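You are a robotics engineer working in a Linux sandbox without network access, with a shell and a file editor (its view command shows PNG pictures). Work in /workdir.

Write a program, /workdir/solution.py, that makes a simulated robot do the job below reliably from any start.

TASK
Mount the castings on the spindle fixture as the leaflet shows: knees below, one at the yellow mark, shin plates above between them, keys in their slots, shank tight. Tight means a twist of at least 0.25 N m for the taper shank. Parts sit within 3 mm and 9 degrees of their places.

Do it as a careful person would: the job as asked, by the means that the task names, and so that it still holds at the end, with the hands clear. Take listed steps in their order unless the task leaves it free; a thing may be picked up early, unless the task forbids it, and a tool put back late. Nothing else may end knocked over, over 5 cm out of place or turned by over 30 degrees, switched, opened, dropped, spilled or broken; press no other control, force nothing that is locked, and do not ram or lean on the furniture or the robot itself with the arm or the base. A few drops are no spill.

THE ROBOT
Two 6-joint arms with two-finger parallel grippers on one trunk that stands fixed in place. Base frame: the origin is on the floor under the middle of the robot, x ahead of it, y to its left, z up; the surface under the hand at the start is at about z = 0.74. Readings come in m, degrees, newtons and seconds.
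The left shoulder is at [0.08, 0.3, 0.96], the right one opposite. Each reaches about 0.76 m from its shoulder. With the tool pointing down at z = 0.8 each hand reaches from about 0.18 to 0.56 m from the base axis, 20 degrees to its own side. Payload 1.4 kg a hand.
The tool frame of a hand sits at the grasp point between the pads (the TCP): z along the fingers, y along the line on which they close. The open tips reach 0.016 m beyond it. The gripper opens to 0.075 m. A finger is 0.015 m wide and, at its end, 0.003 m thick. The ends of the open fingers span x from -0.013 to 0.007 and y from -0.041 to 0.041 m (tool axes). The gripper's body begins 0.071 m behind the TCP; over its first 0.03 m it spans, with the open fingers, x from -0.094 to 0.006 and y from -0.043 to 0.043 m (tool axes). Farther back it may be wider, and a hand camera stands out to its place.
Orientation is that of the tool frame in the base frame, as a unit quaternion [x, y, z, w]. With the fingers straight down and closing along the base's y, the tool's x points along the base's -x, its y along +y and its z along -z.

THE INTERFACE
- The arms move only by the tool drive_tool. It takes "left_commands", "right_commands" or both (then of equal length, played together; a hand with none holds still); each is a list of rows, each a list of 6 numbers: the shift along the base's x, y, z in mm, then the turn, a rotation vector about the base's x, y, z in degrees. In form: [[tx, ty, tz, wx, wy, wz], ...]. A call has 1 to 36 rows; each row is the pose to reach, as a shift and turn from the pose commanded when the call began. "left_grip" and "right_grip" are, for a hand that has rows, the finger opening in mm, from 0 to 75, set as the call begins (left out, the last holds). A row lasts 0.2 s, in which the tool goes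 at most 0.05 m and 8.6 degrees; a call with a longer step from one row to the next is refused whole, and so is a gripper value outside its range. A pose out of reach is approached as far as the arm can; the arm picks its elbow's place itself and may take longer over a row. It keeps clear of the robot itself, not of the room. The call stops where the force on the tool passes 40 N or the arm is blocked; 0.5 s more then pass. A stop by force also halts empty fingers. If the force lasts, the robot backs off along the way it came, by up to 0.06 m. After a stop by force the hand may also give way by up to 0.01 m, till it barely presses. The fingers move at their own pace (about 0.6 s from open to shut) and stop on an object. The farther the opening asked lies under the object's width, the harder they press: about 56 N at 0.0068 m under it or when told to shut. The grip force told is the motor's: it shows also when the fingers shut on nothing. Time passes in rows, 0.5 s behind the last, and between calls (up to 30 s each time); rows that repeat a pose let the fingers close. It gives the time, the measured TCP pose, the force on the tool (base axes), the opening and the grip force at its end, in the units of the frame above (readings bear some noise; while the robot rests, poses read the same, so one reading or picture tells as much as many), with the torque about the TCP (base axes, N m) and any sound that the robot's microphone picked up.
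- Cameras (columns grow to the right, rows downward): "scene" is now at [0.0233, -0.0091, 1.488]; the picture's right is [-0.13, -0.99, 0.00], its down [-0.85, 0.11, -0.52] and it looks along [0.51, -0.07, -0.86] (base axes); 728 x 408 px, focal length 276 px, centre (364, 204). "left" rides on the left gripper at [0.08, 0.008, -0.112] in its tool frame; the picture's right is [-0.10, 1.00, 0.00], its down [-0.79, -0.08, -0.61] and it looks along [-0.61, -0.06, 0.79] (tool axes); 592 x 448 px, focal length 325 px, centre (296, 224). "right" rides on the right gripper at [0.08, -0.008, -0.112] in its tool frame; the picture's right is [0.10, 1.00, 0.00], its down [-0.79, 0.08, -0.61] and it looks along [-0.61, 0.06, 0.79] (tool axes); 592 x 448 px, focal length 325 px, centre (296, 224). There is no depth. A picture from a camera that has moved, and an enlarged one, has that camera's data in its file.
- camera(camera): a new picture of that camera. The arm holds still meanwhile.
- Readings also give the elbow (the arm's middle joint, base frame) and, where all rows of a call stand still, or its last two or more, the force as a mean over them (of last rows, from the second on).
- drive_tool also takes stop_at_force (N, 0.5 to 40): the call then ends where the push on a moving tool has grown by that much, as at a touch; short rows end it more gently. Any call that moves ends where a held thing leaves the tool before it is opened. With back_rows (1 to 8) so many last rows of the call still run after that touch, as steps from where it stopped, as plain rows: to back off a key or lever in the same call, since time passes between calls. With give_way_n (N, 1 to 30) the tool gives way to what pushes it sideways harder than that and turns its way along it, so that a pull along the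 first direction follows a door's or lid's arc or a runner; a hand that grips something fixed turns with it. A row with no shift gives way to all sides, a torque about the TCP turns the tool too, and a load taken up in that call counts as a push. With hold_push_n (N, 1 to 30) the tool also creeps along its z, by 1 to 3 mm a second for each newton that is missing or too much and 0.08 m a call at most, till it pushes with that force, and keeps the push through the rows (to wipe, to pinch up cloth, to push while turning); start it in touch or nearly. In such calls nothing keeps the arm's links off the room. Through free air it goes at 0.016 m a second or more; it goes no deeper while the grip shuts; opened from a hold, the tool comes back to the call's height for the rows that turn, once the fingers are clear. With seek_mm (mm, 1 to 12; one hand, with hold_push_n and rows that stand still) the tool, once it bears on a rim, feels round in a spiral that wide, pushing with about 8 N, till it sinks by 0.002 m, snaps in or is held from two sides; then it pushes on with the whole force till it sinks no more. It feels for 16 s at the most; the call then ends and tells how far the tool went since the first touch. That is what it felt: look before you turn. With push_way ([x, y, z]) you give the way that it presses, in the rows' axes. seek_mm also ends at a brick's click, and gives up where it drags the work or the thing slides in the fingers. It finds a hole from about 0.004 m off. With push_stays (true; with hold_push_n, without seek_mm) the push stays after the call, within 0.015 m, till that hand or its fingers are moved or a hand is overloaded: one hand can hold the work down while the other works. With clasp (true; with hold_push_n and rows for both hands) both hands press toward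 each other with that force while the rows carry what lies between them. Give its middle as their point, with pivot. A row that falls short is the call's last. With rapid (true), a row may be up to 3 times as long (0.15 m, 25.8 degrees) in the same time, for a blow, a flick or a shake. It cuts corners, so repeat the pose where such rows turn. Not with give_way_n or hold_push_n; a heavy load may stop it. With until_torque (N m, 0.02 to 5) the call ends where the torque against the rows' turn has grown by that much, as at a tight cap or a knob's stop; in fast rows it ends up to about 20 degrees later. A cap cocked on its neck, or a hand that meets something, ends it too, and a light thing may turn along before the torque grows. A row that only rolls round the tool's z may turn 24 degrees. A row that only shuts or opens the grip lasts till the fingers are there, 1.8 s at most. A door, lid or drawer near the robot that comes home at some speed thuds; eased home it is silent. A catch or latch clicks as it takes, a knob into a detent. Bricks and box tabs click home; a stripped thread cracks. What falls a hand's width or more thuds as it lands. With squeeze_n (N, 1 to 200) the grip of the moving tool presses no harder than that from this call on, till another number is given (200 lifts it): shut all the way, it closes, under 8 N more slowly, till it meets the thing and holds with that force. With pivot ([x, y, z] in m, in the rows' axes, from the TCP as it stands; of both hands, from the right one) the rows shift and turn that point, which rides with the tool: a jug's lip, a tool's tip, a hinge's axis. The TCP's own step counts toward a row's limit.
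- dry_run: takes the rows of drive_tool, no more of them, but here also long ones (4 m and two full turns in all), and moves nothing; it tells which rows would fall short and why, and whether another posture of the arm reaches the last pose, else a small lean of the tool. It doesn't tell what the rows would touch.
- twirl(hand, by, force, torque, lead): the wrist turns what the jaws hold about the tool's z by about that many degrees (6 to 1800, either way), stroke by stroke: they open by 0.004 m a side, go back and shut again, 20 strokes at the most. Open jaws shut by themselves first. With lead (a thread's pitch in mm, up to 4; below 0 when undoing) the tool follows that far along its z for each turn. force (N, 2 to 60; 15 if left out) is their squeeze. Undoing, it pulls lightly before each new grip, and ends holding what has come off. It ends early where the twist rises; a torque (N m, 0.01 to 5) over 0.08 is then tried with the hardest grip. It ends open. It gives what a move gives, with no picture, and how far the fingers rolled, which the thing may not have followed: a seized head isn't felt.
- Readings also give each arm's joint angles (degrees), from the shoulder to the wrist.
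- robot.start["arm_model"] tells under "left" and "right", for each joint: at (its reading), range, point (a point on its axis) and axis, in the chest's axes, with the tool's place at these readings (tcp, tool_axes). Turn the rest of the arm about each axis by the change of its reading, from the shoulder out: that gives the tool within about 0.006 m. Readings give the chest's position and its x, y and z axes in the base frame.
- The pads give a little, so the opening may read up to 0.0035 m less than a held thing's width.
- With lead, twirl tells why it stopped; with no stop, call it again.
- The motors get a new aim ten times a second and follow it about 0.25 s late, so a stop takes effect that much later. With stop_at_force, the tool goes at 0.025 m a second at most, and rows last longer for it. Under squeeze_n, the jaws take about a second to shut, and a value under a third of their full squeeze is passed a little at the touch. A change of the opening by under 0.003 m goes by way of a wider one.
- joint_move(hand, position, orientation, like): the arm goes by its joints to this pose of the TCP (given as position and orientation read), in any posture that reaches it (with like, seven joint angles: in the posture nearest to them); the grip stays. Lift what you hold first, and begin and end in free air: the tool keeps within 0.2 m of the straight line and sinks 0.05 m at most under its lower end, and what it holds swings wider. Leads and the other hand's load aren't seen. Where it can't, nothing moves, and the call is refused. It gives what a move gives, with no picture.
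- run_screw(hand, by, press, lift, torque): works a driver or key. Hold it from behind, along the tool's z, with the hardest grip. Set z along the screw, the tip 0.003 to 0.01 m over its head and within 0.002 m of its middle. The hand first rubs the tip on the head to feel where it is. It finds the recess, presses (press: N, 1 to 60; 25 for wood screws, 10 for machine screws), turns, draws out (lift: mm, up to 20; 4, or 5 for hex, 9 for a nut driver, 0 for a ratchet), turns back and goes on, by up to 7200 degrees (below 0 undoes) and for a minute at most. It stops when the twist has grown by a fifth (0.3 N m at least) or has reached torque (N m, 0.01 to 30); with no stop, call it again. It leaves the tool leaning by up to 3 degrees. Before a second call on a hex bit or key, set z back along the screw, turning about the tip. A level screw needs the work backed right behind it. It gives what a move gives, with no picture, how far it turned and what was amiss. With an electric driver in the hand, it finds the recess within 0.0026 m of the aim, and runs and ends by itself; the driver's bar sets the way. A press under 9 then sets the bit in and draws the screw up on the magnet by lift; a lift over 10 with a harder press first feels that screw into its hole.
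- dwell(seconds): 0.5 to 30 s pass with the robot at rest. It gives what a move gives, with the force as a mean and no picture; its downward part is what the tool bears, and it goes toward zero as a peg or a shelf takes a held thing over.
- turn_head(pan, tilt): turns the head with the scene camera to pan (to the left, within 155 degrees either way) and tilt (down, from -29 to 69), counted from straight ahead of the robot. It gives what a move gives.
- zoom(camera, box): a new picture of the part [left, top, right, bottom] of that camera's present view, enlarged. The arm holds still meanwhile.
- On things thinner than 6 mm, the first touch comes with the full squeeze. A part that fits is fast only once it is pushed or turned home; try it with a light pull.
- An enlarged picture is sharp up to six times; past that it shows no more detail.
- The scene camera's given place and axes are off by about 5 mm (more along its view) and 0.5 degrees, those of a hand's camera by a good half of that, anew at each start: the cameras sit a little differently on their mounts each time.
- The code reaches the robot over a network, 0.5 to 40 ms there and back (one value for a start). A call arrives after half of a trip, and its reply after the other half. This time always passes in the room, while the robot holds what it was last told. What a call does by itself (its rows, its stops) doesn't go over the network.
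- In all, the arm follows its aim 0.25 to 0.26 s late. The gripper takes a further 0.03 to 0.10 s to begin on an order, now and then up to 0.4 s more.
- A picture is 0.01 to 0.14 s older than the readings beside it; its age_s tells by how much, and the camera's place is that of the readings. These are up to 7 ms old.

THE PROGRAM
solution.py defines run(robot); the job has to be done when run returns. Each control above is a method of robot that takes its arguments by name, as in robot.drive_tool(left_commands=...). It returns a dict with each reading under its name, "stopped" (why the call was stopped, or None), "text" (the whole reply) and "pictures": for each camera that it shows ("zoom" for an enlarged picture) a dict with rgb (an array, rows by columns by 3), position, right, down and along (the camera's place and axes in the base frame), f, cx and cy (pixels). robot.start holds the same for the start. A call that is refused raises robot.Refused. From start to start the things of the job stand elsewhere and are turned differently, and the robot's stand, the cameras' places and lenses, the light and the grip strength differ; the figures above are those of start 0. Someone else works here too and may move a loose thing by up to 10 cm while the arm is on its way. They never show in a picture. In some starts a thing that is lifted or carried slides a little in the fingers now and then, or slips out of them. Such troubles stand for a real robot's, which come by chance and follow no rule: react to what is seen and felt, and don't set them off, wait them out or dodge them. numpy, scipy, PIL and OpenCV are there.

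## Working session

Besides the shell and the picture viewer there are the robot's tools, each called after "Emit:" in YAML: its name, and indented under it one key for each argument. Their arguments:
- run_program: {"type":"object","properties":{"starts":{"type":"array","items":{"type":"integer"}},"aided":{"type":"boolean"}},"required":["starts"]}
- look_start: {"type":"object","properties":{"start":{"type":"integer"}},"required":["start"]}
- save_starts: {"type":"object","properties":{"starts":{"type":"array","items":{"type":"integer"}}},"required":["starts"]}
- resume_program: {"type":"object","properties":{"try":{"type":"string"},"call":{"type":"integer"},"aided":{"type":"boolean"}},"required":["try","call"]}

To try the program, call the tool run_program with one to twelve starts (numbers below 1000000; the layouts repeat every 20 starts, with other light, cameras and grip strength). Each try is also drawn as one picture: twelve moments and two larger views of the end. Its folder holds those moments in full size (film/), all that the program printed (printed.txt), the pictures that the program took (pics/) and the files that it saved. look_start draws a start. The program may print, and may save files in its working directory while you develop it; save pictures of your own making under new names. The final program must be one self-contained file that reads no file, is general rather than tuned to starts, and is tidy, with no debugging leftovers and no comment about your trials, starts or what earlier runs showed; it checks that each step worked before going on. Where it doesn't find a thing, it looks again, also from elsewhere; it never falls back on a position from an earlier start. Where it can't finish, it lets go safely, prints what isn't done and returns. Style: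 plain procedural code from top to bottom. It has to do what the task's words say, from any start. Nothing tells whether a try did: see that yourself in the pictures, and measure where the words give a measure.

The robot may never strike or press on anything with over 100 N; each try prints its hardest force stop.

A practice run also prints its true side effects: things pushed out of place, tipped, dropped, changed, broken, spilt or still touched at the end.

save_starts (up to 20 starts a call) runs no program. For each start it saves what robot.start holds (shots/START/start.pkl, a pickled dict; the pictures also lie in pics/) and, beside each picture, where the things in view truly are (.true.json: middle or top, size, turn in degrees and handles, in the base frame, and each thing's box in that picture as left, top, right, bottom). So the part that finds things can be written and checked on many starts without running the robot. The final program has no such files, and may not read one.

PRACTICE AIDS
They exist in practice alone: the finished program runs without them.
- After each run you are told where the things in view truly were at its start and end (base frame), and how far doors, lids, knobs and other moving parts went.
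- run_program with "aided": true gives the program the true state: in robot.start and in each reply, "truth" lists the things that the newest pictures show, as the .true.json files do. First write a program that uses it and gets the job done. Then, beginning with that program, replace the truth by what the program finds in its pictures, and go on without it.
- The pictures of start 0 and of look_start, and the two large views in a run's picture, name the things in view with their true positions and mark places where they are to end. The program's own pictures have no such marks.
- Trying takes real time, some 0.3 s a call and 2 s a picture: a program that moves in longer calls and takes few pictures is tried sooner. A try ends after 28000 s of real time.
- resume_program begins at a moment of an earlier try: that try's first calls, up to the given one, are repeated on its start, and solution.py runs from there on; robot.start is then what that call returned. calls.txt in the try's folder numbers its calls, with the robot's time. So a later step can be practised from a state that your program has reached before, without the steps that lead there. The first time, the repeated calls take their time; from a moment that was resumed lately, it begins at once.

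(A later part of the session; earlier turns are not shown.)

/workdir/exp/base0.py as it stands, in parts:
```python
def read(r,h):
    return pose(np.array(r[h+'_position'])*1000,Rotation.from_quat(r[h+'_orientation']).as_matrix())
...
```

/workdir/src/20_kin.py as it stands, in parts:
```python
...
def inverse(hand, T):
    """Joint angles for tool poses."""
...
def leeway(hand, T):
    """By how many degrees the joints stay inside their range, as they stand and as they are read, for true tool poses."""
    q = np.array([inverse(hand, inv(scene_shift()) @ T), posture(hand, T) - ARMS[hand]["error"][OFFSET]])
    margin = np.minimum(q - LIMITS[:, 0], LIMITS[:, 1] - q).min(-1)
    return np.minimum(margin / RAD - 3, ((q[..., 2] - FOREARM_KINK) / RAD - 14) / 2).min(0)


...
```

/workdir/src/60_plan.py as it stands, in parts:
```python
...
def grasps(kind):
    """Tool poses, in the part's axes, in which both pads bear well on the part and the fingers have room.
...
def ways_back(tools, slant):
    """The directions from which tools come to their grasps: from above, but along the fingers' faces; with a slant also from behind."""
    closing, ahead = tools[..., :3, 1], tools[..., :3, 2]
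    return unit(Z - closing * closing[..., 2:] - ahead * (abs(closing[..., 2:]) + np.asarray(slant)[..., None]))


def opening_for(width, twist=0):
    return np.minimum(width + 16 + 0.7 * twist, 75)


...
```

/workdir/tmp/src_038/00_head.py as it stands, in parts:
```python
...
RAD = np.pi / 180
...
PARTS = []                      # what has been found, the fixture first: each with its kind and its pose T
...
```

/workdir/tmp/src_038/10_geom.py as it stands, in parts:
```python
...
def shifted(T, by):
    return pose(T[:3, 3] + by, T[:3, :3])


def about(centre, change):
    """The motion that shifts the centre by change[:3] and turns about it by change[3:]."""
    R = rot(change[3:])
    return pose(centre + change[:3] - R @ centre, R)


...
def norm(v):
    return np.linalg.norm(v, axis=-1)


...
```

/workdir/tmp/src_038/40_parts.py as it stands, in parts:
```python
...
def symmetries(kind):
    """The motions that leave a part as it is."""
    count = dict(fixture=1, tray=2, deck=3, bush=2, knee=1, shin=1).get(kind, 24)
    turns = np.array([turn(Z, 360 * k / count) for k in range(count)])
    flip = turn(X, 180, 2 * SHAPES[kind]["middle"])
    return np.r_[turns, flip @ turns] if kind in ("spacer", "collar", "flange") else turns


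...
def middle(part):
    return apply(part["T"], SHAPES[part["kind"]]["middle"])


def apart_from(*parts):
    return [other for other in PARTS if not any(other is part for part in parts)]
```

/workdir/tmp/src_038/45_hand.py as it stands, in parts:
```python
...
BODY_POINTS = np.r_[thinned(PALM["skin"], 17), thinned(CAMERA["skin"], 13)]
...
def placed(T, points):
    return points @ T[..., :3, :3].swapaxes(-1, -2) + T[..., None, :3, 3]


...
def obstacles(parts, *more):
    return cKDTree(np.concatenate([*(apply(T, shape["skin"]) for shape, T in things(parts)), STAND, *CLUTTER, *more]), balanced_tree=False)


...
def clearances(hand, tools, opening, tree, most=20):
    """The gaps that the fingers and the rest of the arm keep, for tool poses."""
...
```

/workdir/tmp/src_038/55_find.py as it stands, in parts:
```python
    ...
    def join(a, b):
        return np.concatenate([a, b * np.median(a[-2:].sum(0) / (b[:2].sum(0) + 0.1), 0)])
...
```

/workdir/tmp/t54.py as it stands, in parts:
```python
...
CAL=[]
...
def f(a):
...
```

```bash
cd /workdir && cat src/80_act.py src/90_main.py
```

```text
# ---------------------------------------------------------------- picking and placing

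# How much a part that bears others may have shifted, and how far around it is sought.
PLAY = dict(deck=(spread(0.03, 0.03, 0.3, 1), 0), bush=(spread(0.7, 0.3, 0.3, 2), 0), tray=(spread(2, 0.3, 0.1, 1), 10))


def set_grip(robot, hand, opening, **options):
    drive(robot, hand, [ARMS[hand]["command"]], opening, **options)


def with_load(deck, leaving_out=None):
    """The deck and all that it bears."""
    places = [(part, apply(inv(deck["T"]), middle(part))) for part in apart_from(PARTS[0], leaving_out)]
    return [part for part, place in places if norm(place[:2]) < 80 and 0 < place[2] < 62]


def follow_decks(views, leaving_out):
    """A deck has some play on the hexagon: measures how each has turned. True if that is much."""
    turned = False
    for deck in filter(None, (STACK[step] for step in DECKS)):
        group = with_load(deck, leaving_out)
        D, share, _ = align(views, things(group), spread(0.01, 0.01, 0.01, 1.5), things(apart_from(*group)), deck["T"][:3, 3], (1.3, 0.6, 0.3))
        if abs(rotvec(D)[2]) > 0.3 * RAD: log("deck", share, rotvec(D)[2] / RAD, (rotvec(D @ deck["T"] @ inv(PARTS[0]["T"]))[2] / RAD + 30) % 60 - 30)
        if share > 0.33:
            turned |= abs(rotvec(D)[2]) > 0.4 * RAD
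            for part in group:
                part["T"] = D @ part["T"]
    return turned


def deck_turn(views, deck, leaving_out=None):
    """By how many degrees a deck stands off the middle of its play, against the fixture's plate in the same views."""
    plate, top = (align(views, things(group), spread(1, 1, 0.3, 1.5), things(apart_from(*group)), T[:3, 3], (1.3, 0.6, 0.3, 0.3))[0] @ T
                  for group, T in ((PARTS[:1], PARTS[0]["T"]), (with_load(deck, leaving_out), deck["T"])))
    log("NOTE deck yaw", (rotvec(top @ inv(plate))[2] / RAD + 30) % 60 - 30)
    return (rotvec(top @ inv(plate))[2] / RAD + 30) % 60 - 30


def look(robot, hands, point, leaving_out=None, size=200):
    """Views of the point from the hands' cameras, set right on the parts around it. A free hand's view counts only if these show in it."""
    views = [snap(robot, hand, point, size) for hand in hands]
    near_stack = norm(point[:2] - PARTS[0]["T"][:2, 3]) < 90
    landmarks = [part for part in apart_from(leaving_out) if part.get("mounted") or not near_stack]
    for _ in range(3):
        useful = [take_bearings(view, hand, landmarks) or ARMS[hand]["part"] for view, hand in zip(views, hands)]
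        if not (near_stack and follow_decks(views, leaving_out)):
            break
    return list(itertools.compress(views, useful)) or views


def close_on(robot, grip, T, back):
    """Brings the open fingers to T and shuts them. If they miss the part, they go back the way they came."""
    hand = grip["hand"]
    glide(robot, hand, [shifted(T, 35 * back), T], 10)
    settle(robot, hand, T, 1.7, 4)
    settle(robot, hand, T, 3, 4)
    log("pick off", difference(tool(hand), T)[:3])
    if norm(difference(tool(hand), T)[:3]) < 5:
        set_grip(robot, hand, 0)
        log("width", ARMS[hand]["opening"], grip["width"], difference(tool(hand), T)[:3])
        if max(grip["width"] - 5, 1.2) < ARMS[hand]["opening"] < grip["width"] + 3:
            return True
        set_grip(robot, hand, grip["opening"])
    glide(robot, hand, [shifted(T, 45 * back)], 10)
    return False


def way_out(hand, T):
    """Tool poses that lift the held part by 45 mm; a fallen one goes sideways out from under whatever hangs over it."""
    arm = ARMS[hand]
    tree = obstacles(apart_from(arm["part"]))
    points = apply(T, np.r_[hand_points(arm["opening"]), apply(arm["hold"], thinned(SHAPES[arm["part"]["kind"]]["skin"], 4))])

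    def cost(via):
        path = np.r_[np.linspace(0 * via, via, 5)[1:], np.linspace(via, (*via[:2], 45), 8)[1:]]
        gaps = tree.query(points + path[:, None], distance_upper_bound=3)[0]
        return np.maximum(3 - gaps, 0).sum(1) @ norm(np.diff(path, axis=0, prepend=0)) + 5 * norm(via[:2])

    via = 22 * Z
    if has_fallen(arm["part"]["T"]) and cost(via) > 40:
        via = min((grid(45, 9)[:, None] + np.outer((4, 11, 22), Z)).reshape(-1, 3), key=cost)
    if via[:2].any(): log("NOTE way out", via, cost(via), cost(22 * Z))
    return [shifted(T, via), shifted(T, (*via[:2], 45))]


def tray_share(view, tray):
    """The share of the tray's edges that the view shows about where it stood."""
    others = things(apart_from(tray))
    D = search(reduced(view, level_for(view, middle(tray), 1.3)), things([tray]), 12, others + view["hands"], level=True)[0]
    return align([view], moved(D, things([tray])), spread(3, 2, 0.5, 2), others, scales=(1.3, 1.3, 0.6))[1]


def lift(robot, hand, T, before):
    """Lifts the part that is held at T. If a casting jams in its cup so that the tray comes along, both are set down again."""
    arm, part, seat = ARMS[hand], ARMS[hand]["part"], ARMS[hand]["part"]["origin"]
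    glide(robot, hand, way_out(hand, T), 8)
    log("lifted", part["kind"], difference(tool(hand), shifted(T, 45 * Z))[:3], arm["trim"] / (1, 1, 1, RAD, RAD, RAD))
    for tray in PARTS:
        if tray["kind"] == "tray" and arm["part"] and norm(apply(tray["T"], CUPS) - seat[:3, 3]).min() < 8:
            shares = [tray_share(view, tray) for view in (before, snap(robot, hand, seat[:3, 3], 240))]
            log("NOTE tray" if min(shares) < 0.5 else "tray", *shares)
            if shares[0] > 0.55 and shares[1] < 0.4:
                work_in(robot, dict(part=part, placer=hand, seat=seat, site=dict(support=None, rims=[CUP_DEPTH])))
                release(robot, hand)
                part["lost"] = tray["lost"] = True


def pick(robot, part, grip):
    """Grasps the part and lifts it, unless it is on the spindle or mounted already."""
    hand, arm = grip["hand"], ARMS[grip["hand"]]
    grasp = inv(part["T"]) @ grip["T"] @ grip["G"]
    back = ways_back(part["T"] @ grasp, grip["slant"])
    hover = shifted(part["T"] @ grasp, 45 * back)
    make_way(robot, hand, hover, [part["T"] @ grasp])
    if not travel(robot, hand, hover, grip["opening"]):
        return False
    trim(hand, hover, 0.5)
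    views = look(robot, [hand], middle(part))
    shift, reach = (1, 0) if middle(part)[2] > TABLE + ALOFT and not has_fallen(part["T"]) else (4, 8)
    seen = measure(views, part, spread(shift, 0.5, 0.5, 0.01 if part["kind"] in ROUND else 8), reach)
    T = part["T"] @ grasp
    if leeway(hand, T) < -2.5 or clearances(hand, T[None], grip["opening"], obstacles(apart_from(part)))[1].min() < 3:
        log("NOTE beyond reach", leeway(hand, T))
        return False
    if not (seen and close_on(robot, grip, T, back)):
        part["lost"] = not on_spindle(part)
        return False
    arm.update(part=part, hold=inv(grip["G"]), width=arm["opening"])
    part["origin"] = T @ arm["hold"]
    if not (on_spindle(part) or part.get("mounted")):
        lift(robot, hand, T, views[0])
    return arm["part"] is part


def hand_over(robot, part, grip):
    """Passes the part to the other hand in the air."""
    taker, giver, T = grip["hand"], other(grip["hand"]), grip["T"] @ grip["G"]
    park(robot, taker)
    if not (travel(robot, giver, grip["T"] @ inv(ARMS[giver]["hold"])) and travel(robot, taker, T @ pose(-110 * Z), grip["opening"])):
        return False
    for distance in (50, 30):
        glide(robot, taker, [T @ pose(-distance * Z)], 12)
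        settle(robot, taker, T @ pose(-distance * Z), 2.5, 1)
        if not (ARMS[giver]["part"] and meet(robot, giver)):
            return False
        T = part["T"] @ grip["G"]
    if not close_on(robot, grip, T, -T[:3, 2]):
        return False
    release(robot, giver, -60 * tool(giver)[:3, 2])
    ARMS[taker].update(part=part, hold=inv(grip["G"]), width=ARMS[taker]["opening"])
    glide(robot, taker, [T @ pose(-40 * Z)], 12)
    return ARMS[taker]["part"] is part


def measure_hold(views, hand):
    """Measures how the part has shifted and swung between the fingers. A single view can't tell a wide swing of a bush."""
    arm, T = ARMS[hand], tool(hand) @ pose(8 * Z)
    doubt = block_diag(T[:3, :3], T[:3, :3]) @ np.diag([3, 1, 3, 1.5 * RAD, 6 * RAD, 1.5 * RAD])
    swings = [T @ turn(Y, a) @ inv(T) for a in (12, -12, 24, -24, 36, -36, 50, -50) if len(views) > 1 or arm["part"]["kind"] != "bush"]
    seen = measure(views, arm["part"], doubt, 6, T[:3, 3], swings)
    arm["hold"] = inv(tool(hand)) @ arm["part"]["T"]
    return seen


def meet(robot, giver):
    """Both hands look at the part that one of them holds, and the other takes its bearings from it."""
    part = ARMS[giver]["part"]
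    own, facing = (snap(robot, hand, middle(part), 150) for hand in (giver, other(giver)))
    measure_hold([own], giver)
    ARMS[other(giver)]["doubt"][REST, REST] += spread(2.5, 2.5, 0.5, 0.5) ** 2
    take_bearings(facing, other(giver), [part])
    return measure_hold([own, facing], giver)


def spiral(T, centre, radius, degrees):
    """Poses that spiral out from T and back, while they twist to and fro about the centre."""
    return [about(centre, np.sin(a / 8) ** 0.7 * np.r_[radius * np.cos(a), radius * np.sin(a), 0, 0, 0, degrees * RAD * np.sin(a / 2)]) @ T
            for a in np.linspace(1, 8 * np.pi - 1e-6, 24)]


def seated(move, height=0):
    """The tool pose that holds the part so high above its seat."""
    support = move["site"]["support"]
    return shifted((support["T"] if support else np.eye(4)) @ move["seat"] @ inv(ARMS[move["placer"]]["hold"]), height * Z)


def off_seat(move):
    """How far the held part is from its seat."""
    hold = ARMS[move["placer"]]["hold"]
    return difference(tool(move["placer"]) @ hold, seated(move) @ hold)


def line_up(robot, move):
    """Measures how the part sits in the fingers, and where its site is. False if it can't go in as it is held."""
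    hand, part, support = move["placer"], move["part"], move["site"]["support"]
    views = look(robot, HANDS if support else [hand], part["T"][:3, 3], part)
    if support and support is not PARTS[0] and not measure(views, support, *PLAY[support["kind"]], support["T"][:3, 3]):
        support["lost"] = True
        return False
    seen = measure_hold(views, hand)
    log("off", off_seat(move) / (1, 1, 1, RAD, RAD, RAD), ARMS[hand]["trim"] / (1, 1, 1, RAD, RAD, RAD))
    if norm(rotvec(ARMS[hand]["hold"] @ move["grips"][-1]["G"])) < 8 * RAD:
        return seen
    tools = np.array([seated(move, 2), seated(move, move["site"]["rims"][0] + 5)])
    gaps = clearances(hand, tools, ARMS[hand]["width"] + 8, obstacles(apart_from(part)))
    log("NOTE swung", rotvec(ARMS[hand]["hold"] @ move["grips"][-1]["G"]) / RAD, np.min(gaps), leeway(hand, tools).min())
    return seen and np.min(gaps) > 2 and leeway(hand, tools).min() > -3


def work_in(robot, move):
    """Lowers the part into its site, in short steps past each rim. Where it bears, it is pressed lightly and worked about."""
    hand, arm, rims = move["placer"], ARMS[move["placer"]], move["site"]["rims"]
    stalls, stride, height = 0, 8, off_seat(move)[2]
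    while arm["part"] and stalls < 3 and height > 1.8 + 0.6 * stalls:
        rim = max([0, *(rim for rim in rims if rim < height + 5)])
        goal = max(min(rim - 4, height - 6), height - stride, -2.5)
        glide(robot, hand, [seated(move, goal)], 2 + (height - goal) / 8)
        log("down", goal, off_seat(move) / (1, 1, 1, RAD, RAD, RAD))
        stride = min(2 * stride, 26)
        if off_seat(move)[2] > max(goal + 3, 1.8):
            poses = spiral(seated(move, off_seat(move)[2] - 1), move["part"]["T"][:3, 3], 2.5 + stalls, 3 + 3 * stalls)
            glide(robot, hand, poses, 2 + stalls, press=2.5 + stalls / 2)
            log("eased", off_seat(move) / (1, 1, 1, RAD, RAD, RAD))
            stride = 7
        stalls = stalls + 1 if off_seat(move)[2] > height - 2.5 else 0
        height = min(height, off_seat(move)[2])
    return height < 3.2


def release(robot, hand, away=40 * Z):
    """Lets go where the hand is, and draws it away."""
    T = tool(hand)
    glide(robot, hand, [T], 4)
    ARMS[hand]["part"] = None
    glide(robot, hand, [T], 4, min(ARMS[hand]["opening"] + 14, 75))
    glide(robot, hand, [shifted(T, away)], 10)


def insert(robot, move):
    """Lines the held part up with its site by sight, and lets it in."""
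    hand, arm, depth = move["placer"], ARMS[move["placer"]], move["site"]["rims"][0]
    for _ in range(4):
        if off_seat(move)[2] > depth - 4:
            glide(robot, hand, [seated(move, depth + 10)], 8)
            settle(robot, hand, seated(move, depth + 10), 2.5, 1)
        if not (arm["part"] and line_up(robot, move)):
            return False
        if off_seat(move)[2] > depth - 4 and depth:
            glide(robot, hand, [seated(move, depth + 3)], 4)
            settle(robot, hand, seated(move, depth + 3), 1.2, 2)
            log("settled", off_seat(move) / (1, 1, 1, RAD, RAD, RAD))
        if work_in(robot, move):
            return True
    return False


def centre_deck(robot, move):
    """With the casting that it holds in its bush, the hand turns the deck to the middle of its play on the hexagon."""
    hand, part, deck, push = move["placer"], move["part"], move["site"]["deck"], 0
    for _ in range(5):
        off = deck_turn(look(robot, HANDS, apply(PARTS[0]["T"], 85 * Z), part, 260), deck, part)
        if abs(off) < 0.9 or not ARMS[hand]["part"]:
            break
        push = np.clip((push if push * off < 0 else -np.sign(off)) - off, -6, 6)
        glide(robot, hand, [about(deck["T"][:3, 3], np.r_[0, 0, 0, 0, 0, push * RAD]) @ seated(move, 1)], 2)
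    if push:
        glide(robot, hand, [seated(move)], 2)


def sits(robot, part, site, wanted, views):
    """Measures where the part has come to rest; True if it is down at the wanted pose. If it seems not to be, it is looked at from more sides."""
    guesses = [part["T"] @ inv(wanted), *(pose(rim * Z) for rim in site["rims"] if rim > 0)]
    turns = slice(3, 5 if part["kind"] in ROUND else 6)
    for closer in (False, True):
        part["T"] = wanted
        views = close_views(robot, middle(part), 200) if closer else views
        seen = measure(views, part, spread(1, 1.5, 1.5, 4), 5, guesses=guesses)
        if seen and part["kind"] == "bush":
            part["T"] = way_round(views, part, 30)
        part["lost"], off = not seen and "dropped", difference(part["T"], wanted)
        log("PLACED", part["kind"], off[:3], off[3:] / RAD)
        if seen and norm(off[:2]) < 0.7 * site["play"] and -6 < off[2] < 2.7 and norm(off[turns]) < site["play"] * RAD:
            if site["support"] is PARTS[0]:
                part["T"] = changed(site["T"], off * (0, 0, part["kind"] == "shank", 0, 0, 1))
            return True
    return False


def watch_site(robot, move):
    """Sends the free hand to watch the site."""
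    hand, site = move["placer"], move["site"]
    points = apply(move["end"], grid(10, 10)) + (site["rims"][0] + 3) * Z
    around = things(apart_from(move["part"])) + gripper_things(seated(move, site["rims"][0] + 5), ARMS[hand]["width"])
    own_side = unit(move["end"][:3, 3] - (seated(move) @ ARMS[hand]["mount"])[:3, 3])
    watch(robot, other(hand), np.r_[points, points + 15 * Z], around, [seated(move, up) for up in (0, 60, site["rise"] + 20)], [own_side])


def place(robot, move):
    """Brings the held part to its site and lets go of it there. If it doesn't go in at all, the hand keeps it."""
    hand, part, site, arm = move["placer"], move["part"], move["site"], ARMS[move["placer"]]
    move["seat"] = inv(site["support"]["T"]) @ move["end"] if site["support"] else move["end"]
    if not (on_spindle(part) and site["support"] is PARTS[0]):
        make_way(robot, hand, seated(move, site["rise"]), [seated(move)])
        if not travel(robot, hand, seated(move, site["rise"])):
            return False
        trim(hand, seated(move, site["rise"]), 0.7)
    if site["support"]:
        watch_site(robot, move)
    if insert(robot, move):
        if "deck" in site and sum(bool(each) for each, kind in zip(STACK, ORDER) if kind == part["kind"]) == 2:
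            centre_deck(robot, move)
    elif arm["part"]:
        if not site["support"]:
            arm["hold"] = inv(move["grips"][-1]["G"])
            work_in(robot, move)
        elif off_seat(move)[2] > site["rims"][0] - 4:
            glide(robot, hand, [shifted(tool(hand), 25 * Z)], 8)
            return False
    if arm["part"] and part["kind"] == "shank" and site["support"]:
        start_thread(robot, hand)
    release(robot, hand)
    wanted = seated(move) @ arm["hold"]
    return sits(robot, part, site, wanted, look(robot, HANDS if site["support"] else [hand], apply(wanted, SHAPES[part["kind"]]["middle"]), part))


def put_aside(robot, hand, upright, tried=np.eye(4)):
    """Sets the held part down, rather not where that was just tried: upright at a stop, or else on the table as it is held, or where it was picked."""
    arm, part = ARMS[hand], ARMS[hand]["part"]
    tree, grip = obstacles(apart_from(part)), dict(G=inv(arm["hold"]), width=arm["width"])
    turns = [(turn(Z, a) @ turn(Y, lean) @ arm["hold"])[:3, :3] for a in range(-90, 91, 30) for lean in (180, 160, 140)]
    lying = [resting(part["kind"], R, spot, []) for spot in free_places(part, tree) for R in turns]
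    sites = stops(part, tree) if upright else [on_table(T) for T in (*lying, part["origin"])]
    ends = [(site, site["T"] @ S) for site in sites for S in symmetries(part["kind"])[:None if upright else 1]]
    tools = np.array([T @ grip["G"] for _, T in ends]).reshape(-1, 4, 4)
    costs = stroke_costs(hand, tools, np.full(len(tools), opening_for(arm["width"])), 45, tree)
    costs += [6 * (norm(T[:3, 3] - tried[:3, 3]) < 20) for _, T in ends]
    costs[-1:] += 10 * (not upright)
    log("NOTE aside", upright, costs.min(initial=99))
    if np.isfinite(costs).any():
        site, end = ends[costs.argmin()]
        place(robot, dict(part=part, placer=hand, site=site, end=end, grips=[grip]))


def carry_out(robot, move):
    """One move: a part is picked, passed from hand to hand if need be, and placed."""
    part, (first, *later) = move["part"], move["grips"]
    done = pick(robot, part, first) and all(hand_over(robot, part, grip) for grip in later) and place(robot, move)
    for hand, upright in itertools.product(HANDS, (True, False)):
        if ARMS[hand]["part"]:
            put_aside(robot, hand, upright, move["end"])
    return done


def recentre(robot, move):
    """Takes hold of a mounted casting once more, to centre its deck."""
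    move["seat"] = inv(move["site"]["support"]["T"]) @ move["end"]
    if pick(robot, move["part"], move["grips"][0]):
        watch_site(robot, move)
        centre_deck(robot, move)
        release(robot, move["placer"])
# ---------------------------------------------------------------- the job

SPINDLE_TOP, HEXAGON_TOP = 192.2, 160


def site_for(step):
    """Where the part of this step of the leaflet goes. The far pockets of a deck are filled first."""
    kind, fixture, upper = ORDER[step], PARTS[0], step >= DECKS[1]
    if kind == "bush":
        pockets = [turn(Z, a) @ turn(Z, 180, (POCKET_RADIUS, 0, 3.8)) for a in (0, 120, 240)]
        pockets.sort(key=lambda T: -(site_for(DECKS[upper])["T"] @ T)[0, 3])
        return site_on(STACK[DECKS[upper]], pockets[step - DECKS[upper] - 1], [13.7], 35)
    if kind in CASTINGS:
        bush = STACK[step - 3]
        outward = bush["T"][:3, 0] @ (bush["T"][:3, 3] - fixture["T"][:3, 3]) > 0
        return site_on(bush, turn(Z, 180 * outward, (0, 0, 11.2)), [22.8, 6], 45) | dict(deck=STACK[DECKS[upper]])
    z = dict(deck=118 if upper else 28, spacer=53, collar=143, flange=165, shank=184.8)[kind]
    return site_on(fixture, turn(Z, 0 if upper else 60, z * Z), [SPINDLE_TOP - z, HEXAGON_TOP - z], SPINDLE_TOP + 20 - z)


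def inspect(robot):
    """Both hands look the stack over. A casting or a bare bush that has left its place counts as loose again.

    One that doesn't show at all may just be hidden by a part that is still missing."""
    centre, hiding = apply(PARTS[0]["T"], 100 * Z), any(missing(kind) for kind in ORDER)
    for hand in HANDS:
        watch(robot, hand, centre + np.r_[grid(80, 80), [-70 * Z, 70 * Z]], [], sides=[X])
    views = look(robot, HANDS, centre, size=260)
    for step, part in reversed(list(enumerate(STACK))):
        if part:
            part["lost"] = False
            if part["kind"] in CASTINGS or part["kind"] == "bush" and not STACK[step + 3]:
                site = site_for(step)
                if sits(robot, part, site, site["T"], views) or hiding and part["lost"]:
                    part["lost"] = False
                else:
                    part["mounted"], STACK[step] = False, None
    return views


def review(robot):
    """Looks the stack over, and centres a full deck anew if it has been turned."""
    views = inspect(robot)
    for step in DECKS * 2:
        if all(STACK[:step + 7]) and abs(deck_turn(views, STACK[step])) > 1.3:
            moves = filter(None, [next_move(STACK[k], [site_for(k)], True) for k in range(step + 4, step + 7)])
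            move = min(moves, key=lambda move: move["cost"], default=None)
            log("NOTE recentre", step, move and move["cost"])
            if move and move["cost"] < 5:
                recentre(robot, move)
                views = inspect(robot)


def mount_next(robot):
    """Brings the next part to its site, by way of stops if need be. Whatever is in doubt is looked for again. False if it gives up."""
    step, dead_ends = STACK.index(None), 0
    kind = ORDER[step]
    stale = COUNT[kind] > 2 and kind != ORDER[step - 1]
    SHUNNED.clear()
    for attempt in range(14):
        checkpoint(robot)
        if attempt == 5:
            for hand in HANDS:
                calibrate(robot, hand)
        lost = {part.get("lost") for part in PARTS if not part.get("mounted")}
        if stale or any(lost):
            find_missing(robot, survey(robot, doubted=kind if "dropped" in lost or len(SHUNNED) > 1 or dead_ends else None))
        if "dropped" in lost or any(part.get("lost") for part in PARTS):
            inspect(robot)
        if STACK.index(None) < step:
            return True
        site = site_for(step)
        move = best_move(kind, site)
        stale = move is None
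        if move is None:
            log("NOTE no move", kind)
            dead_ends += 1
            for part in PARTS:
                part["lost"] = part["kind"] == kind and not part.get("mounted")
        else:
            log("MOVE", step, kind, ">".join(g["hand"][0] for g in move["grips"]), "goal" if move["site"] is site else "stop", move["cost"], move["grips"][0]["width"], middle(move["part"]), "tilt", np.arccos(-(move["end"] @ move["grips"][-1]["G"])[2, 2]) / RAD)
            if not carry_out(robot, move):
                log("NOTE failed")
                SHUNNED.extend((grip["hand"], grip["G"]) for grip in move["grips"])
            elif move["site"] is site:
                move["part"]["mounted"], STACK[step] = True, move["part"]
                return True
        if dead_ends > 2 or len(SHUNNED) > 8 or any(ARMS[hand]["part"] for hand in HANDS):
            break
    return False


def assemble(robot):
    """Mounts part after part, and looks the stack over whenever a deck has been filled."""
    for _ in range(2 * len(ORDER)):
        if all(STACK) or not mount_next(robot):
            return
        if any(all(STACK[:step + 7]) and not STACK[step + 7] for step in DECKS):
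            review(robot)


def prepare(robot):
    for hand in HANDS:
        start_arm(robot, hand)
    view = find_fixture(robot)
    if view:
        survey(robot, view)
        for hand in HANDS:
            calibrate(robot, hand)
        find_missing(robot, view)
    return view is not None


def run(robot):
    cv2.setNumThreads(1)
    tight = False
    try:
        if not prepare(robot):
            print("Nothing is done: the fixture wasn't found.")
            return
        assemble(robot)
        tight = all(STACK) and tighten(robot)
        if tight:
            review(robot)
            assemble(robot)
    except robot.Refused as refusal:
        print("The robot refused to go on:", refusal)
    for hand in HANDS:
        with contextlib.suppress(robot.Refused):
            if ARMS[hand]["part"]:
                put_aside(robot, hand, False)
            park(robot, hand)
    if not all(STACK):
        print("Not mounted:", ", ".join(kind for kind, part in zip(ORDER, STACK) if not part))
    if not tight:
        print("Not done: the shank isn't tight.")
    if tight and all(STACK):
        print("Done: all parts are mounted and the shank is tight.")
```

```bash
cd /workdir && cat > tmp/t55.py <<'E'
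src=open('tmp/t54.py').read().split("for case in sys.argv[1]")[0]
exec(src)
R=[f(('c',k)) for k in range(len(CAL))]
for k,r in enumerate(R): print(CAL[k][0],'%.1f e%.0f w%.0f c%.0f t%.0f s%.0f r%.0f'%tuple(r))
p=max((p for p in PARTS if p['kind']=='knee'),key=lambda p:middle(p)[0]); print(np.round(p['T'],2))
for q in PARTS:
    if norm(middle(q)-middle(p))<140: print(q['kind'],np.round(middle(q)))
E
timeout 300 python3 -u tmp/t55.py | head -70
```

```text
032_start69 27.8 e37 w51 c3 t52 s-3 r-0
032_start70 21.4 e32 w51 c4 t52 s-4 r13
032_start71 inf e14 w51 c0 t162 s9 r-16
032_start82 23.7 e32 w51 c4 t52 s-1 r-1
032_start88 30.8 e42 w51 c4 t57 s5 r9
032_start89 29.0 e37 w51 c3 t52 s-9 r-3
032_start93 inf e14 w51 c0 t162 s15 r-16
032_start95 17.9 e14 w51 c4 t52 s-7 r8
033_start108 23.1 e32 w51 c4 t52 s0 r8
033_start109 28.7 e37 w51 c3 t52 s-7 r-2
033_start60 22.8 e32 w51 c4 t52 s-4 r11
033_start63 31.7 e42 w51 c4 t57 s2 r-8
033_start65 23.2 e32 w51 c4 t52 s1 r1
033_start67 21.7 e32 w51 c4 t52 s-2 r10
033_start69 28.0 e37 w51 c3 t52 s-5 r-2
033_start74 32.4 e42 w51 c4 t57 s3 r-9
033_start76 21.0 e32 w51 c4 t52 s-6 r8
033_start88 30.6 e42 w51 c4 t57 s4 r9
035_start120 22.0 e32 w51 c4 t52 s-1 r4
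035_start121 22.1 e32 w51 c4 t52 s-2 r10
035_start122 21.8 e32 w51 c4 t52 s-3 r3
035_start124 21.9 e32 w51 c4 t52 s-2 r7
035_start125 27.5 e37 w51 c3 t52 s-1 r-0
035_start130 19.0 e14 w51 c4 t52 s-4 r11
035_start131 inf e14 w51 c0 t162 s10 r-14
035_start133 inf e14 w51 c0 t162 s12 r-18
035_start135 16.3 e14 w51 c4 t52 s-6 r5
035_start136 21.9 e32 w51 c4 t52 s-3 r9
036_start143 31.0 e42 w51 c4 t57 s2 r-9
036_start146 28.4 e37 w51 c3 t52 s-2 r-2
036_start147 20.1 e14 w51 c4 t52 s-3 r7
036_start148 22.3 e32 w51 c4 t52 s-2 r8
036_start149 28.6 e37 w51 c3 t52 s-3 r-1
036_start150 21.4 e32 w51 c4 t52 s-4 r13
036_start151 inf e14 w51 c0 t162 s9 r-17
036_start152 22.8 e32 w51 c4 t52 s-5 r-0
036_start154 31.9 e42 w51 c4 t57 s4 r-7
036_start157 27.9 e37 w51 c3 t52 s3 r0
037_start154 32.6 e42 w51 c4 t57 s3 r-9
037_start160 23.2 e32 w51 c4 t52 s-1 r7
037_start162 22.7 e32 w51 c4 t52 s-3 r1
037_start164 16.0 e14 w51 c4 t52 s-5 r5
037_start165 30.6 e42 w51 c4 t57 s2 r-3
037_start173 inf e14 w51 c0 t162 s12 r-13
037_start175 21.0 e32 w51 c4 t52 s-7 r9
037_start176 22.1 e32 w51 c4 t52 s-4 r13
037_start178 14.4 e14 w51 c4 t52 s-13 r15
037_start179 23.3 e32 w51 c4 t52 s-4 r1
039_start3042 27.9 e37 w51 c3 t52 s1 r4
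[[ -0.34   0.68  -0.65 801.64]
 [ -0.32  -0.73  -0.61 344.71]
 [ -0.89  -0.     0.46 744.35]
 [  0.     0.     0.     1.  ]]
knee [780. 325. 760.]
```

```bash
cd /workdir && cat src/40_parts.py | head -70; cat src/45_hand.py; cat > tmp/t56.py <<'E'
src=open('tmp/t54.py').read().split("for case in sys.argv[1]")[0]
exec(src)
k=[c[0] for c in CAL].index('035_start133'); print(f(('c',k)))
p=max((p for p in PARTS if p['kind']=='knee'),key=lambda p:middle(p)[0]); print(np.round(p['T'],2))
G,w,gc,most,up=grasps('knee'); tree=obstacles(apart_from(p))
rows=[]
for S in symmetries('knee'):
  for a in (0,-12,12,-24,24,-34,34):
    T=about(middle(p),np.r_[0,0,0,0,0,a*RAD])@p['T']@S@G
    lw=leeway('left',T); up_=np.array([shifted(t,45*b) for t,b in zip(T,ways_back(T,0))]); lw2=leeway('left',up_)
    fi,bo=clearances('left',T,opening_for(w,abs(a)),tree)
    low=placed(T,BODY_POINTS[::8])[...,2].min(1)
    for g in range(len(G)):
        if abs(a)<=most[g]: rows.append((min(lw[g],lw2[g]),lw[g],lw2[g],fi[g],bo[g],low[g],a,w[g],gc[g],np.arccos(-T[g,2,2])/RAD,*(inverse('left',T[g])/RAD)))
rows.sort(key=lambda r:-r[0])
for r in rows[:40]: print(' '.join('%.0f'%x for x in r))
E
timeout 300 python3 -u tmp/t56.py | head -70
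```

```text
# ---------------------------------------------------------------- the parts (mm, origin in the middle of the underside)

def ring(inner, outer, height, chamfer):
    return [lathe([(inner, 0), (outer - chamfer, 0), (outer, chamfer), (outer, height - chamfer),
                   (outer - chamfer, height), (inner, height), (inner, 0)])]


def fixture_pieces():
    heads = [lathe([(5.2, 10), (5.2, 11.2), (0, 11.2)], 12) + (x, y, 0) for x in (-70.2, 70.2) for y in (-70.2, 70.2)]
    return [box((-85, -85, 1), (85, 85, 9.8)), *heads,
            lathe([(63, 9.8), (62, 9.8), (62, 21.2), (19.9, 21.2), (19.9, 28), (0, 28)], 48),
            lathe([(10, 28), (9.24, 28), (9.24, 158), (6.3, 163.3), (0, 163.3)], 6),
            lathe([(4.6, 163.3), (4.6, 191.2), (4, 192.2), (0, 192.2)], 16)]


def tray_pieces():
    cup = lathe([(13.7, 8), (12.7, 8), (12.7, 23), (5.6, 23), (5.6, 8)], 20)
    return [box((-80, -128, 0), (80, 128, 8)), *(cup + (x, y, 0) for x, y, _ in CUPS)]


def deck_pieces():
    arm = box((15, -8.9, 0), (55.5, 8.9, 13.5))
    pocket = block([(0, 0, 0), (13.85, 16.47, 0), (13.85, 16.47, 17.5), (10.5, 12.85, 17.5), (10.5, 12.85, 3.8), (0, 0, 3.8)])
    return [lathe([(9.53, 0), (20.96, 0), (20.96, 25), (9.53, 25), (9.53, 0)], 6),
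            *(apply(turn(Z, a), piece) for a in (0, 120, 240) for piece in (arm, pocket + X * POCKET_RADIUS))]


def bush_pieces():
    slot, floor = 2.38, 27.9
    angles = np.linspace(1, -1, 7) * np.arccos(slot / 5.86)
    bore = 5.86 * np.c_[np.cos(angles), -np.sin(angles)]
    wall = np.array([(slot, -12), (9.5, -12), (9.5, -4), (9.5, 0), (9.5, 4), (9.5, 12), (slot, 12)])
    halves = [np.c_[points[[0, *range(7), 6]], [min(z, floor)] + [z] * 7 + [min(z, floor)]] for points, z in
              ((wall * 0, 0), (wall, 0), (wall, floor), (wall, 34), (bore, 34), (bore, floor), (bore, 10), (bore * 0, 10))]
    return [loft([np.r_[half, half * (-1, -1, 1)] for half in halves])]


def stem_pieces(top):
    key = lathe([(0, -8.7), (1.6, -8.7), (1.6, 8.7), (0, 8.7)], 10)
    return [lathe([(0, 0), (3.5, 0), (5, 1.5), *top], 16), apply(turn(X, 90, (0, 0, 18.3)), key)]


def knee_pieces():
    """A shell that is round outside and boxed inside, with its notch towards +x, on a keyed stem."""
    s = np.array([0, 0.12, 0.4, 0.7, 1, 1.25, 1.5, 1.75, 2, 2.25, 2.5, 2.93, 3, 3.25, 3.5, 3.75, 4, 4.4, 4.8, 5])
    inner = np.c_[np.interp(s, range(6), [-18.4, -18.4, -7.8, 6.5, 20, 20]), np.interp(s, range(6), [-11.3, 5.8, 17, 17, 7.5, -6])]
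    thickness = (24 - norm(inner)) * np.r_[0.52, np.ones(18), 0.63]
    widths, notches = [14.8, 18.5, 24.4] + [25.3] * 15 + [24.4, 16.1], [0] * 12 + [7.2] + [6.2] * 5 + [8.25, 11.1]
    sections = []
    for p, t, width, notch, groove in zip(inner, thickness, widths, notches, np.minimum(2 * s, 2)):
        drop = np.r_[t * np.array([0.9, 0.21, 0.04]) if notch else groove * np.array([1, 0.9, 0.5]), t * np.array([0, 0.02, 0.15, 0.9, 1, 1])]
        x, z = (p + unit(p) * (t - drop)[:, None]).T
        sections.append(np.c_[x, notch + (width - notch) * np.array([0, 0.08, 0.25, 0.55, 0.78, 0.93, 1, 1, 0]), z + 42])
    first, last = (np.where([1, 0, 1], section[-1], section) for section in (sections[0], sections[-1]))
    half = loft([first, *sections, last])
    half = half[(half[..., 1] > 0).any(1)]
    return [half[:, ::-1], half * (1, -1, 1), *stem_pieces([(5, 60)])]


def shin_pieces():
    """A plate with its notch towards +x, on a keyed stem."""
    r = np.array([13.1, 14.25, 15.8, 19.8, 23.9, 25.6, 27.3, 28.6, 29.6, 29.5, 28.9, 27.6, 25.9, 24, 22.1, 20.65, 19.5, 18.75, 18.5])
    r, a = np.r_[r, r[-2:0:-1]], np.arange(36) * 10 * RAD
    edge = np.c_[r * np.cos(a) - 0.95, r * np.sin(a)]
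    rim = edge - 2 * unit(np.roll(edge, -1, 0) - np.roll(edge, 1, 0))[:, ::-1] * (1, -1)
    layers = ((edge * 0, 39.7), (edge, 39.7), (edge, 44), (rim, 44), (rim, 42.8), (rim * 0, 42.8))
    return [loft([np.c_[points, np.full(36, z)] for points, z in layers]), *stem_pieces([(5, 28.5), (6.8, 39.7)])]


POCKET_RADIUS, CUP_DEPTH = 69.0, 15
# ---------------------------------------------------------------- the gripper (tool axes) and the room it needs

def finger_piece():
    stations = ((-68, 5.8, -94, 23.5, 3), (-54, 5.9, -94, 23.5, 3), (-50, 6, -75, 23.3, 3), (-29, 6.2, -44, 14.25, 1.8),
                (-13, 6.35, -30, 7.3, 1), (-2, 6.5, -19.5, 5.2, 0.1), (13, 6.65, -6, 2.4, 0), (16, 4.6, -4, 0.8, 0))
    rings = [[(front, thick, z), (back, thick, z), (back, inner, z), (front, 0, z)] for z, front, back, thick, inner in stations]
    return loft([[np.mean(rings[0], 0)] * 4, *rings, [np.mean(rings[-1], 0)] * 4])


FINGERS = solid([finger_piece()]), solid([(finger_piece() * (1, -1, 1))[:, ::-1]])
PALM = solid([box((-94, -43, -86), (6, 43, -68)), box((-92, -14, -108), (-70, 14, -85)),
              lathe([(0, -150), (28, -150), (28, -86)], 12) - (44, 0, 0)], 3)
CAMERA = solid([apply(turn(Y, -38, (84, 0, -117)), box((-14, -20, -14), (14, 20, 14))),
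                apply(turn(Y, -8, (30, 0, -125)), box((-50, -8, -5), (50, 8, 5)))], 3)
FINGER_POINTS = np.r_[thinned(FINGERS[0]["skin"][FINGERS[0]["skin"][:, 2] > -20], 6), thinned(FINGERS[0]["skin"], 16)]
BODY_POINTS = np.r_[thinned(PALM["skin"], 17), thinned(CAMERA["skin"], 13)]
FINGER_PROBES = FINGER_POINTS, thinned(FINGERS[0]["skin"], 4.5)
BODY_PROBES = BODY_POINTS, thinned(np.r_[PALM["skin"], CAMERA["skin"]], 7)
PAD_CORE = np.array([(x, 0, z) for z in range(-14, 12) for x in range(z - 13, 3)])
ARM_RADIUS = 40
BALL = ARM_RADIUS * unit(np.random.default_rng(0).normal(size=(60, 3)))
STAND = np.concatenate([list(itertools.product(range(-2, 179, 10), range(-440, 441, 10), [852])),
                        *(centre + 68 * unit(np.random.default_rng(k).normal(size=(250, 3))) for k, centre in enumerate(
                            [(60, y, z) for y in (-300, 300) for z in (900, 940, 980)] + [(-70, 0, z) for z in range(900, 1400, 70)]))])


def gripper_things(T, opening):
    return [(FINGERS[0], T @ pose(Y * opening / 2)), (FINGERS[1], T @ pose(-Y * opening / 2)), (PALM, T)]


def placed(T, points):
    return points @ T[..., :3, :3].swapaxes(-1, -2) + T[..., None, :3, 3]


def finger_points(opening):
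    points = FINGER_POINTS + Y * np.asarray(opening)[..., None, None] / 2
    return np.concatenate([points, points * (1, -1, 1)], -2)


def hand_points(opening=75):
    return np.r_[finger_points(opening), BODY_POINTS]


def arm_points(hand, T):
    return np.r_[apply(T, hand_points()), (arm_line(hand, T)[:, None] + BALL).reshape(-1, 3)]


def obstacles(parts, *more):
    return cKDTree(np.concatenate([*(apply(T, shape["skin"]) for shape, T in things(parts)), STAND, *CLUTTER, *more]), balanced_tree=False)


def gap(poses, probes, tree, most):
    """How far a body keeps from the obstacles and the table in each pose. Where it comes close, its finer probes are used."""
    gaps, close = np.zeros(len(poses)), np.ones(len(poses), bool)
    for points in probes:
        at = placed(poses[close], points)
        gaps[close] = np.minimum(tree.query(at, distance_upper_bound=most)[0].min(-1), at[..., 2].min(-1) - TABLE + 4).clip(max=most)
        close, most = (gaps > 1.5) & (gaps < 13), 13
    return gaps


def clearances(hand, tools, opening, tree, most=20):
    """The gaps that the fingers and the rest of the arm keep, for tool poses."""
    fingers = np.array([tools, tools * (1, -1, 1, 1)])
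    fingers[..., 3] += fingers[..., 1] * np.reshape(opening, (-1, 1)) / 2
    line = arm_line(hand, tools)
    arm = np.minimum(tree.query(line, distance_upper_bound=ARM_RADIUS + most)[0], line[..., 2] - TABLE + 4).min(-1) - ARM_RADIUS
    return np.minimum(*(gap(T, FINGER_PROBES, tree, most) for T in fingers)), np.minimum(gap(tools, BODY_PROBES, tree, most), arm)


(np.float64(inf), np.float64(13.760785111791238), np.float64(50.6), np.int64(0), np.float64(162.43064218748017), np.float64(11.932125321405234), np.float64(-18.39043509097196))
[[ -0.34   0.69  -0.64 792.45]
 [ -0.32  -0.72  -0.61 345.45]
 [ -0.89  -0.     0.46 744.35]
 [  0.     0.     0.     1.  ]]
19 19 21 20 -50 686 -34 51 4 87 1 79 72 -58 100 0
18 18 20 20 -38 698 -34 51 4 82 1 76 71 -50 100 1
18 18 21 20 -61 676 -34 51 4 92 1 82 70 -65 100 -1
18 18 20 19 -51 685 -34 51 0 82 1 78 70 -50 100 1
17 17 20 19 -62 674 -34 51 0 87 1 81 70 -58 100 0
17 17 19 20 -27 709 -34 51 4 77 0 74 70 -41 100 2
17 17 19 19 -39 697 -34 51 0 77 0 76 69 -42 100 2
17 17 19 19 -51 685 -24 51 3 82 4 78 69 -49 113 3
17 17 20 18 -62 674 -24 51 3 87 4 82 68 -57 114 1
16 16 20 18 -73 664 -34 51 0 92 1 85 68 -65 100 -1
16 16 18 20 -38 698 -24 51 3 77 4 76 68 -40 113 5
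16 16 19 20 -50 686 -24 51 4 87 4 80 67 -55 114 1
16 16 18 20 -38 698 -24 51 4 82 4 77 67 -46 113 3
16 16 17 19 -27 709 -34 51 0 72 0 74 67 -33 99 3
16 16 19 20 -61 676 -24 51 4 92 4 84 66 -62 114 -1
15 15 19 13 -74 663 -24 51 3 92 4 86 66 -64 114 -1
15 15 18 19 -51 685 -24 51 0 82 4 80 66 -47 113 3
15 15 17 20 -15 721 -34 51 4 72 0 73 66 -31 99 3
15 15 18 19 -62 674 -24 51 0 87 4 83 65 -55 114 1
15 15 17 20 -73 666 -34 51 4 97 1 86 68 -71 100 -1
15 15 17 20 -27 709 -24 51 4 77 3 75 66 -37 113 5
15 15 16 20 -25 711 -24 51 3 72 3 74 65 -31 112 7
15 15 17 19 -39 697 -24 51 0 77 4 77 65 -39 113 5
15 15 17 14 -85 654 -34 51 0 97 1 89 64 -71 100 -1
14 14 18 18 -73 664 -24 51 0 92 4 87 63 -62 114 -1
14 14 18 20 -73 666 -24 51 4 97 4 88 63 -69 114 -3
13 13 15 19 -27 709 -24 51 0 72 3 76 63 -29 112 7
13 13 17 7 -86 652 -24 51 3 97 5 90 61 -70 114 -3
13 13 14 20 -14 722 -34 51 0 67 0 73 63 -23 99 4
13 13 14 20 -15 721 -24 51 4 72 3 74 62 -28 112 7
12 12 13 20 -12 724 -24 51 3 67 3 74 61 -21 111 9
12 12 13 20 -2 734 -34 51 4 67 0 72 61 -21 99 4
12 12 16 14 -85 654 -24 51 0 97 4 91 59 -68 114 -3
11 11 13 20 -31 705 -12 51 2 77 7 79 59 -31 128 10
11 11 12 16 -84 657 -24 51 4 102 4 93 58 -75 113 -6
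11 11 14 19 -51 685 -12 51 3 82 8 83 58 -41 129 6
11 11 11 3 -95 646 -34 51 0 102 1 94 59 -76 100 -2
11 11 14 16 -62 674 -12 51 3 87 8 86 57 -50 129 2
11 11 12 20 -14 722 -24 51 0 67 3 75 58 -19 111 9
11 11 13 20 -38 698 -12 51 3 77 7 80 57 -32 128 10
```

```bash
cd /workdir && sed -i 's/^rows.sort.*/rows=[r for r in rows if r[5]>736]; rows.sort(key=lambda r:-r[0])/' tmp/t56.py && sed -i "s/'%.0f'%x/'%.1f'%x/" tmp/t56.py && timeout 300 python3 -u tmp/t56.py | head -40
```

```text
(np.float64(inf), np.float64(13.760785111791238), np.float64(50.6), np.int64(0), np.float64(162.43064218748017), np.float64(11.932125321405234), np.float64(-18.39043509097196))
[[ -0.34   0.69  -0.64 792.45]
 [ -0.32  -0.72  -0.61 345.45]
 [ -0.89  -0.     0.46 744.35]
 [  0.     0.     0.     1.  ]]
9.9 9.9 22.3 -12.8 0.1 744.4 0.0 48.0 1.0 74.6 -2.5 83.4 57.1 -34.3 73.6 -71.6
9.7 9.7 22.2 -13.4 -2.8 741.7 0.0 48.0 1.0 75.5 -3.2 83.9 56.8 -35.4 70.5 -71.5
9.7 9.7 22.1 -12.7 2.7 750.0 0.0 48.0 1.0 72.6 -1.2 82.7 56.9 -32.0 79.6 -71.5
9.6 9.6 21.9 -17.6 -5.6 739.0 12.0 48.0 1.0 76.6 -0.5 84.6 56.5 -37.6 82.4 -67.5
9.4 9.4 22.0 -13.9 -5.6 739.0 0.0 48.0 1.0 76.6 -3.9 84.5 56.3 -36.3 67.5 -71.4
9.4 9.4 21.8 -16.8 5.9 755.6 -12.0 48.0 1.0 70.9 -3.1 82.1 56.4 -28.3 71.2 -76.6
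9.3 9.3 21.8 -17.2 7.8 761.2 -12.0 48.0 1.0 69.2 -1.7 81.6 56.4 -26.6 77.4 -76.4
9.2 9.2 21.6 -17.1 -2.8 741.7 12.0 48.0 1.0 75.5 0.2 84.4 56.0 -35.9 85.4 -67.5
8.9 8.9 9.4 -15.7 5.4 747.1 -12.0 48.0 1.0 63.4 -2.0 81.2 55.5 -19.5 101.5 103.5
8.9 8.9 21.4 -13.1 5.9 755.6 0.0 48.0 1.0 70.9 0.2 82.6 55.6 -29.0 85.6 -71.3
8.9 8.9 21.5 -16.4 2.7 750.0 -12.0 48.0 1.0 72.6 -4.5 83.1 55.5 -29.4 65.1 -76.6
8.9 8.9 10.4 -16.5 1.4 744.1 -12.0 48.0 1.0 64.2 -3.4 81.8 55.5 -21.3 95.4 102.7
8.8 8.8 21.3 -18.9 11.1 772.3 -24.0 48.0 1.0 66.3 -2.2 80.9 55.5 -22.0 75.7 -81.8
8.7 8.7 21.2 -16.5 0.1 744.4 12.0 48.0 1.0 74.6 0.8 84.3 55.3 -34.1 88.3 -67.3
8.7 8.7 9.2 20.0 0.4 737.4 -24.0 50.6 3.0 62.4 2.7 74.2 55.2 -9.9 109.7 10.7
8.7 8.7 21.3 -17.5 9.5 766.8 -12.0 48.0 1.0 67.7 -0.3 81.5 55.3 -24.4 83.5 -76.0
8.6 8.6 21.1 -18.7 9.5 766.8 -24.0 48.0 1.0 67.7 -3.6 81.4 55.2 -22.7 69.5 -82.2
8.5 8.5 15.1 -17.8 13.0 752.6 -24.0 48.0 1.0 62.5 -2.4 80.8 54.8 -17.6 100.3 97.9
8.3 8.3 21.0 -19.0 12.6 774.3 -24.0 48.0 1.0 65.2 -0.7 81.0 54.8 -20.7 82.0 -81.4
8.2 8.4 8.2 -16.2 6.8 749.9 -12.0 48.0 1.0 62.9 -0.6 81.2 54.4 -17.0 107.6 104.4
8.2 8.2 14.0 -18.2 16.6 755.1 -24.0 48.0 1.0 62.4 -1.0 80.8 54.1 -16.1 106.5 98.8
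8.1 8.1 16.0 -17.3 9.3 749.9 -24.0 48.0 1.0 62.9 -3.8 81.3 54.4 -18.6 94.1 97.2
7.9 7.9 8.1 20.0 1.1 746.6 -34.0 50.6 4.0 62.4 -0.1 73.7 54.3 -10.1 98.5 4.4
7.8 7.8 20.5 -18.4 7.8 761.2 -24.0 48.0 1.0 69.2 -5.0 82.3 54.0 -22.9 63.3 -82.5
7.7 7.7 20.6 -16.5 0.1 744.4 -12.0 48.0 1.0 74.6 -5.8 84.6 53.6 -30.1 58.9 -76.5
7.4 7.4 20.3 -13.5 7.8 761.2 0.0 48.0 1.0 69.2 1.5 83.0 53.3 -25.5 91.6 -70.9
7.3 7.3 20.4 -17.7 11.1 772.3 -12.0 48.0 1.0 66.3 1.0 82.1 53.2 -21.6 89.6 -75.6
7.2 7.2 12.8 -18.6 15.5 756.9 -24.0 48.0 1.0 62.6 0.4 81.3 52.4 -13.7 112.6 99.8
7.2 7.2 20.3 -19.0 13.9 772.3 -24.0 48.0 1.0 64.2 0.6 81.5 53.1 -18.8 88.2 -80.8
7.2 7.2 20.0 -16.4 0.8 750.0 12.0 48.0 1.0 72.6 2.1 84.6 52.9 -30.0 94.2 -66.9
7.1 7.1 16.8 -16.8 5.4 747.1 -24.0 48.0 1.0 63.4 -5.2 82.4 53.0 -18.8 87.9 96.6
6.8 6.8 20.1 -17.1 -2.8 741.7 -12.0 48.0 1.0 75.5 -6.5 85.6 52.2 -30.2 55.9 -76.3
6.8 7.1 6.8 -16.7 7.4 752.6 -12.0 48.0 1.0 62.5 0.8 81.7 52.1 -13.6 113.6 105.7
6.7 6.7 11.8 -21.7 -6.9 737.8 -12.0 48.0 1.0 66.3 -6.1 84.4 52.5 -23.0 83.1 101.5
6.3 6.3 19.5 -18.0 5.9 755.6 -24.0 48.0 1.0 70.9 -6.3 83.8 51.7 -22.5 57.1 -82.8
```

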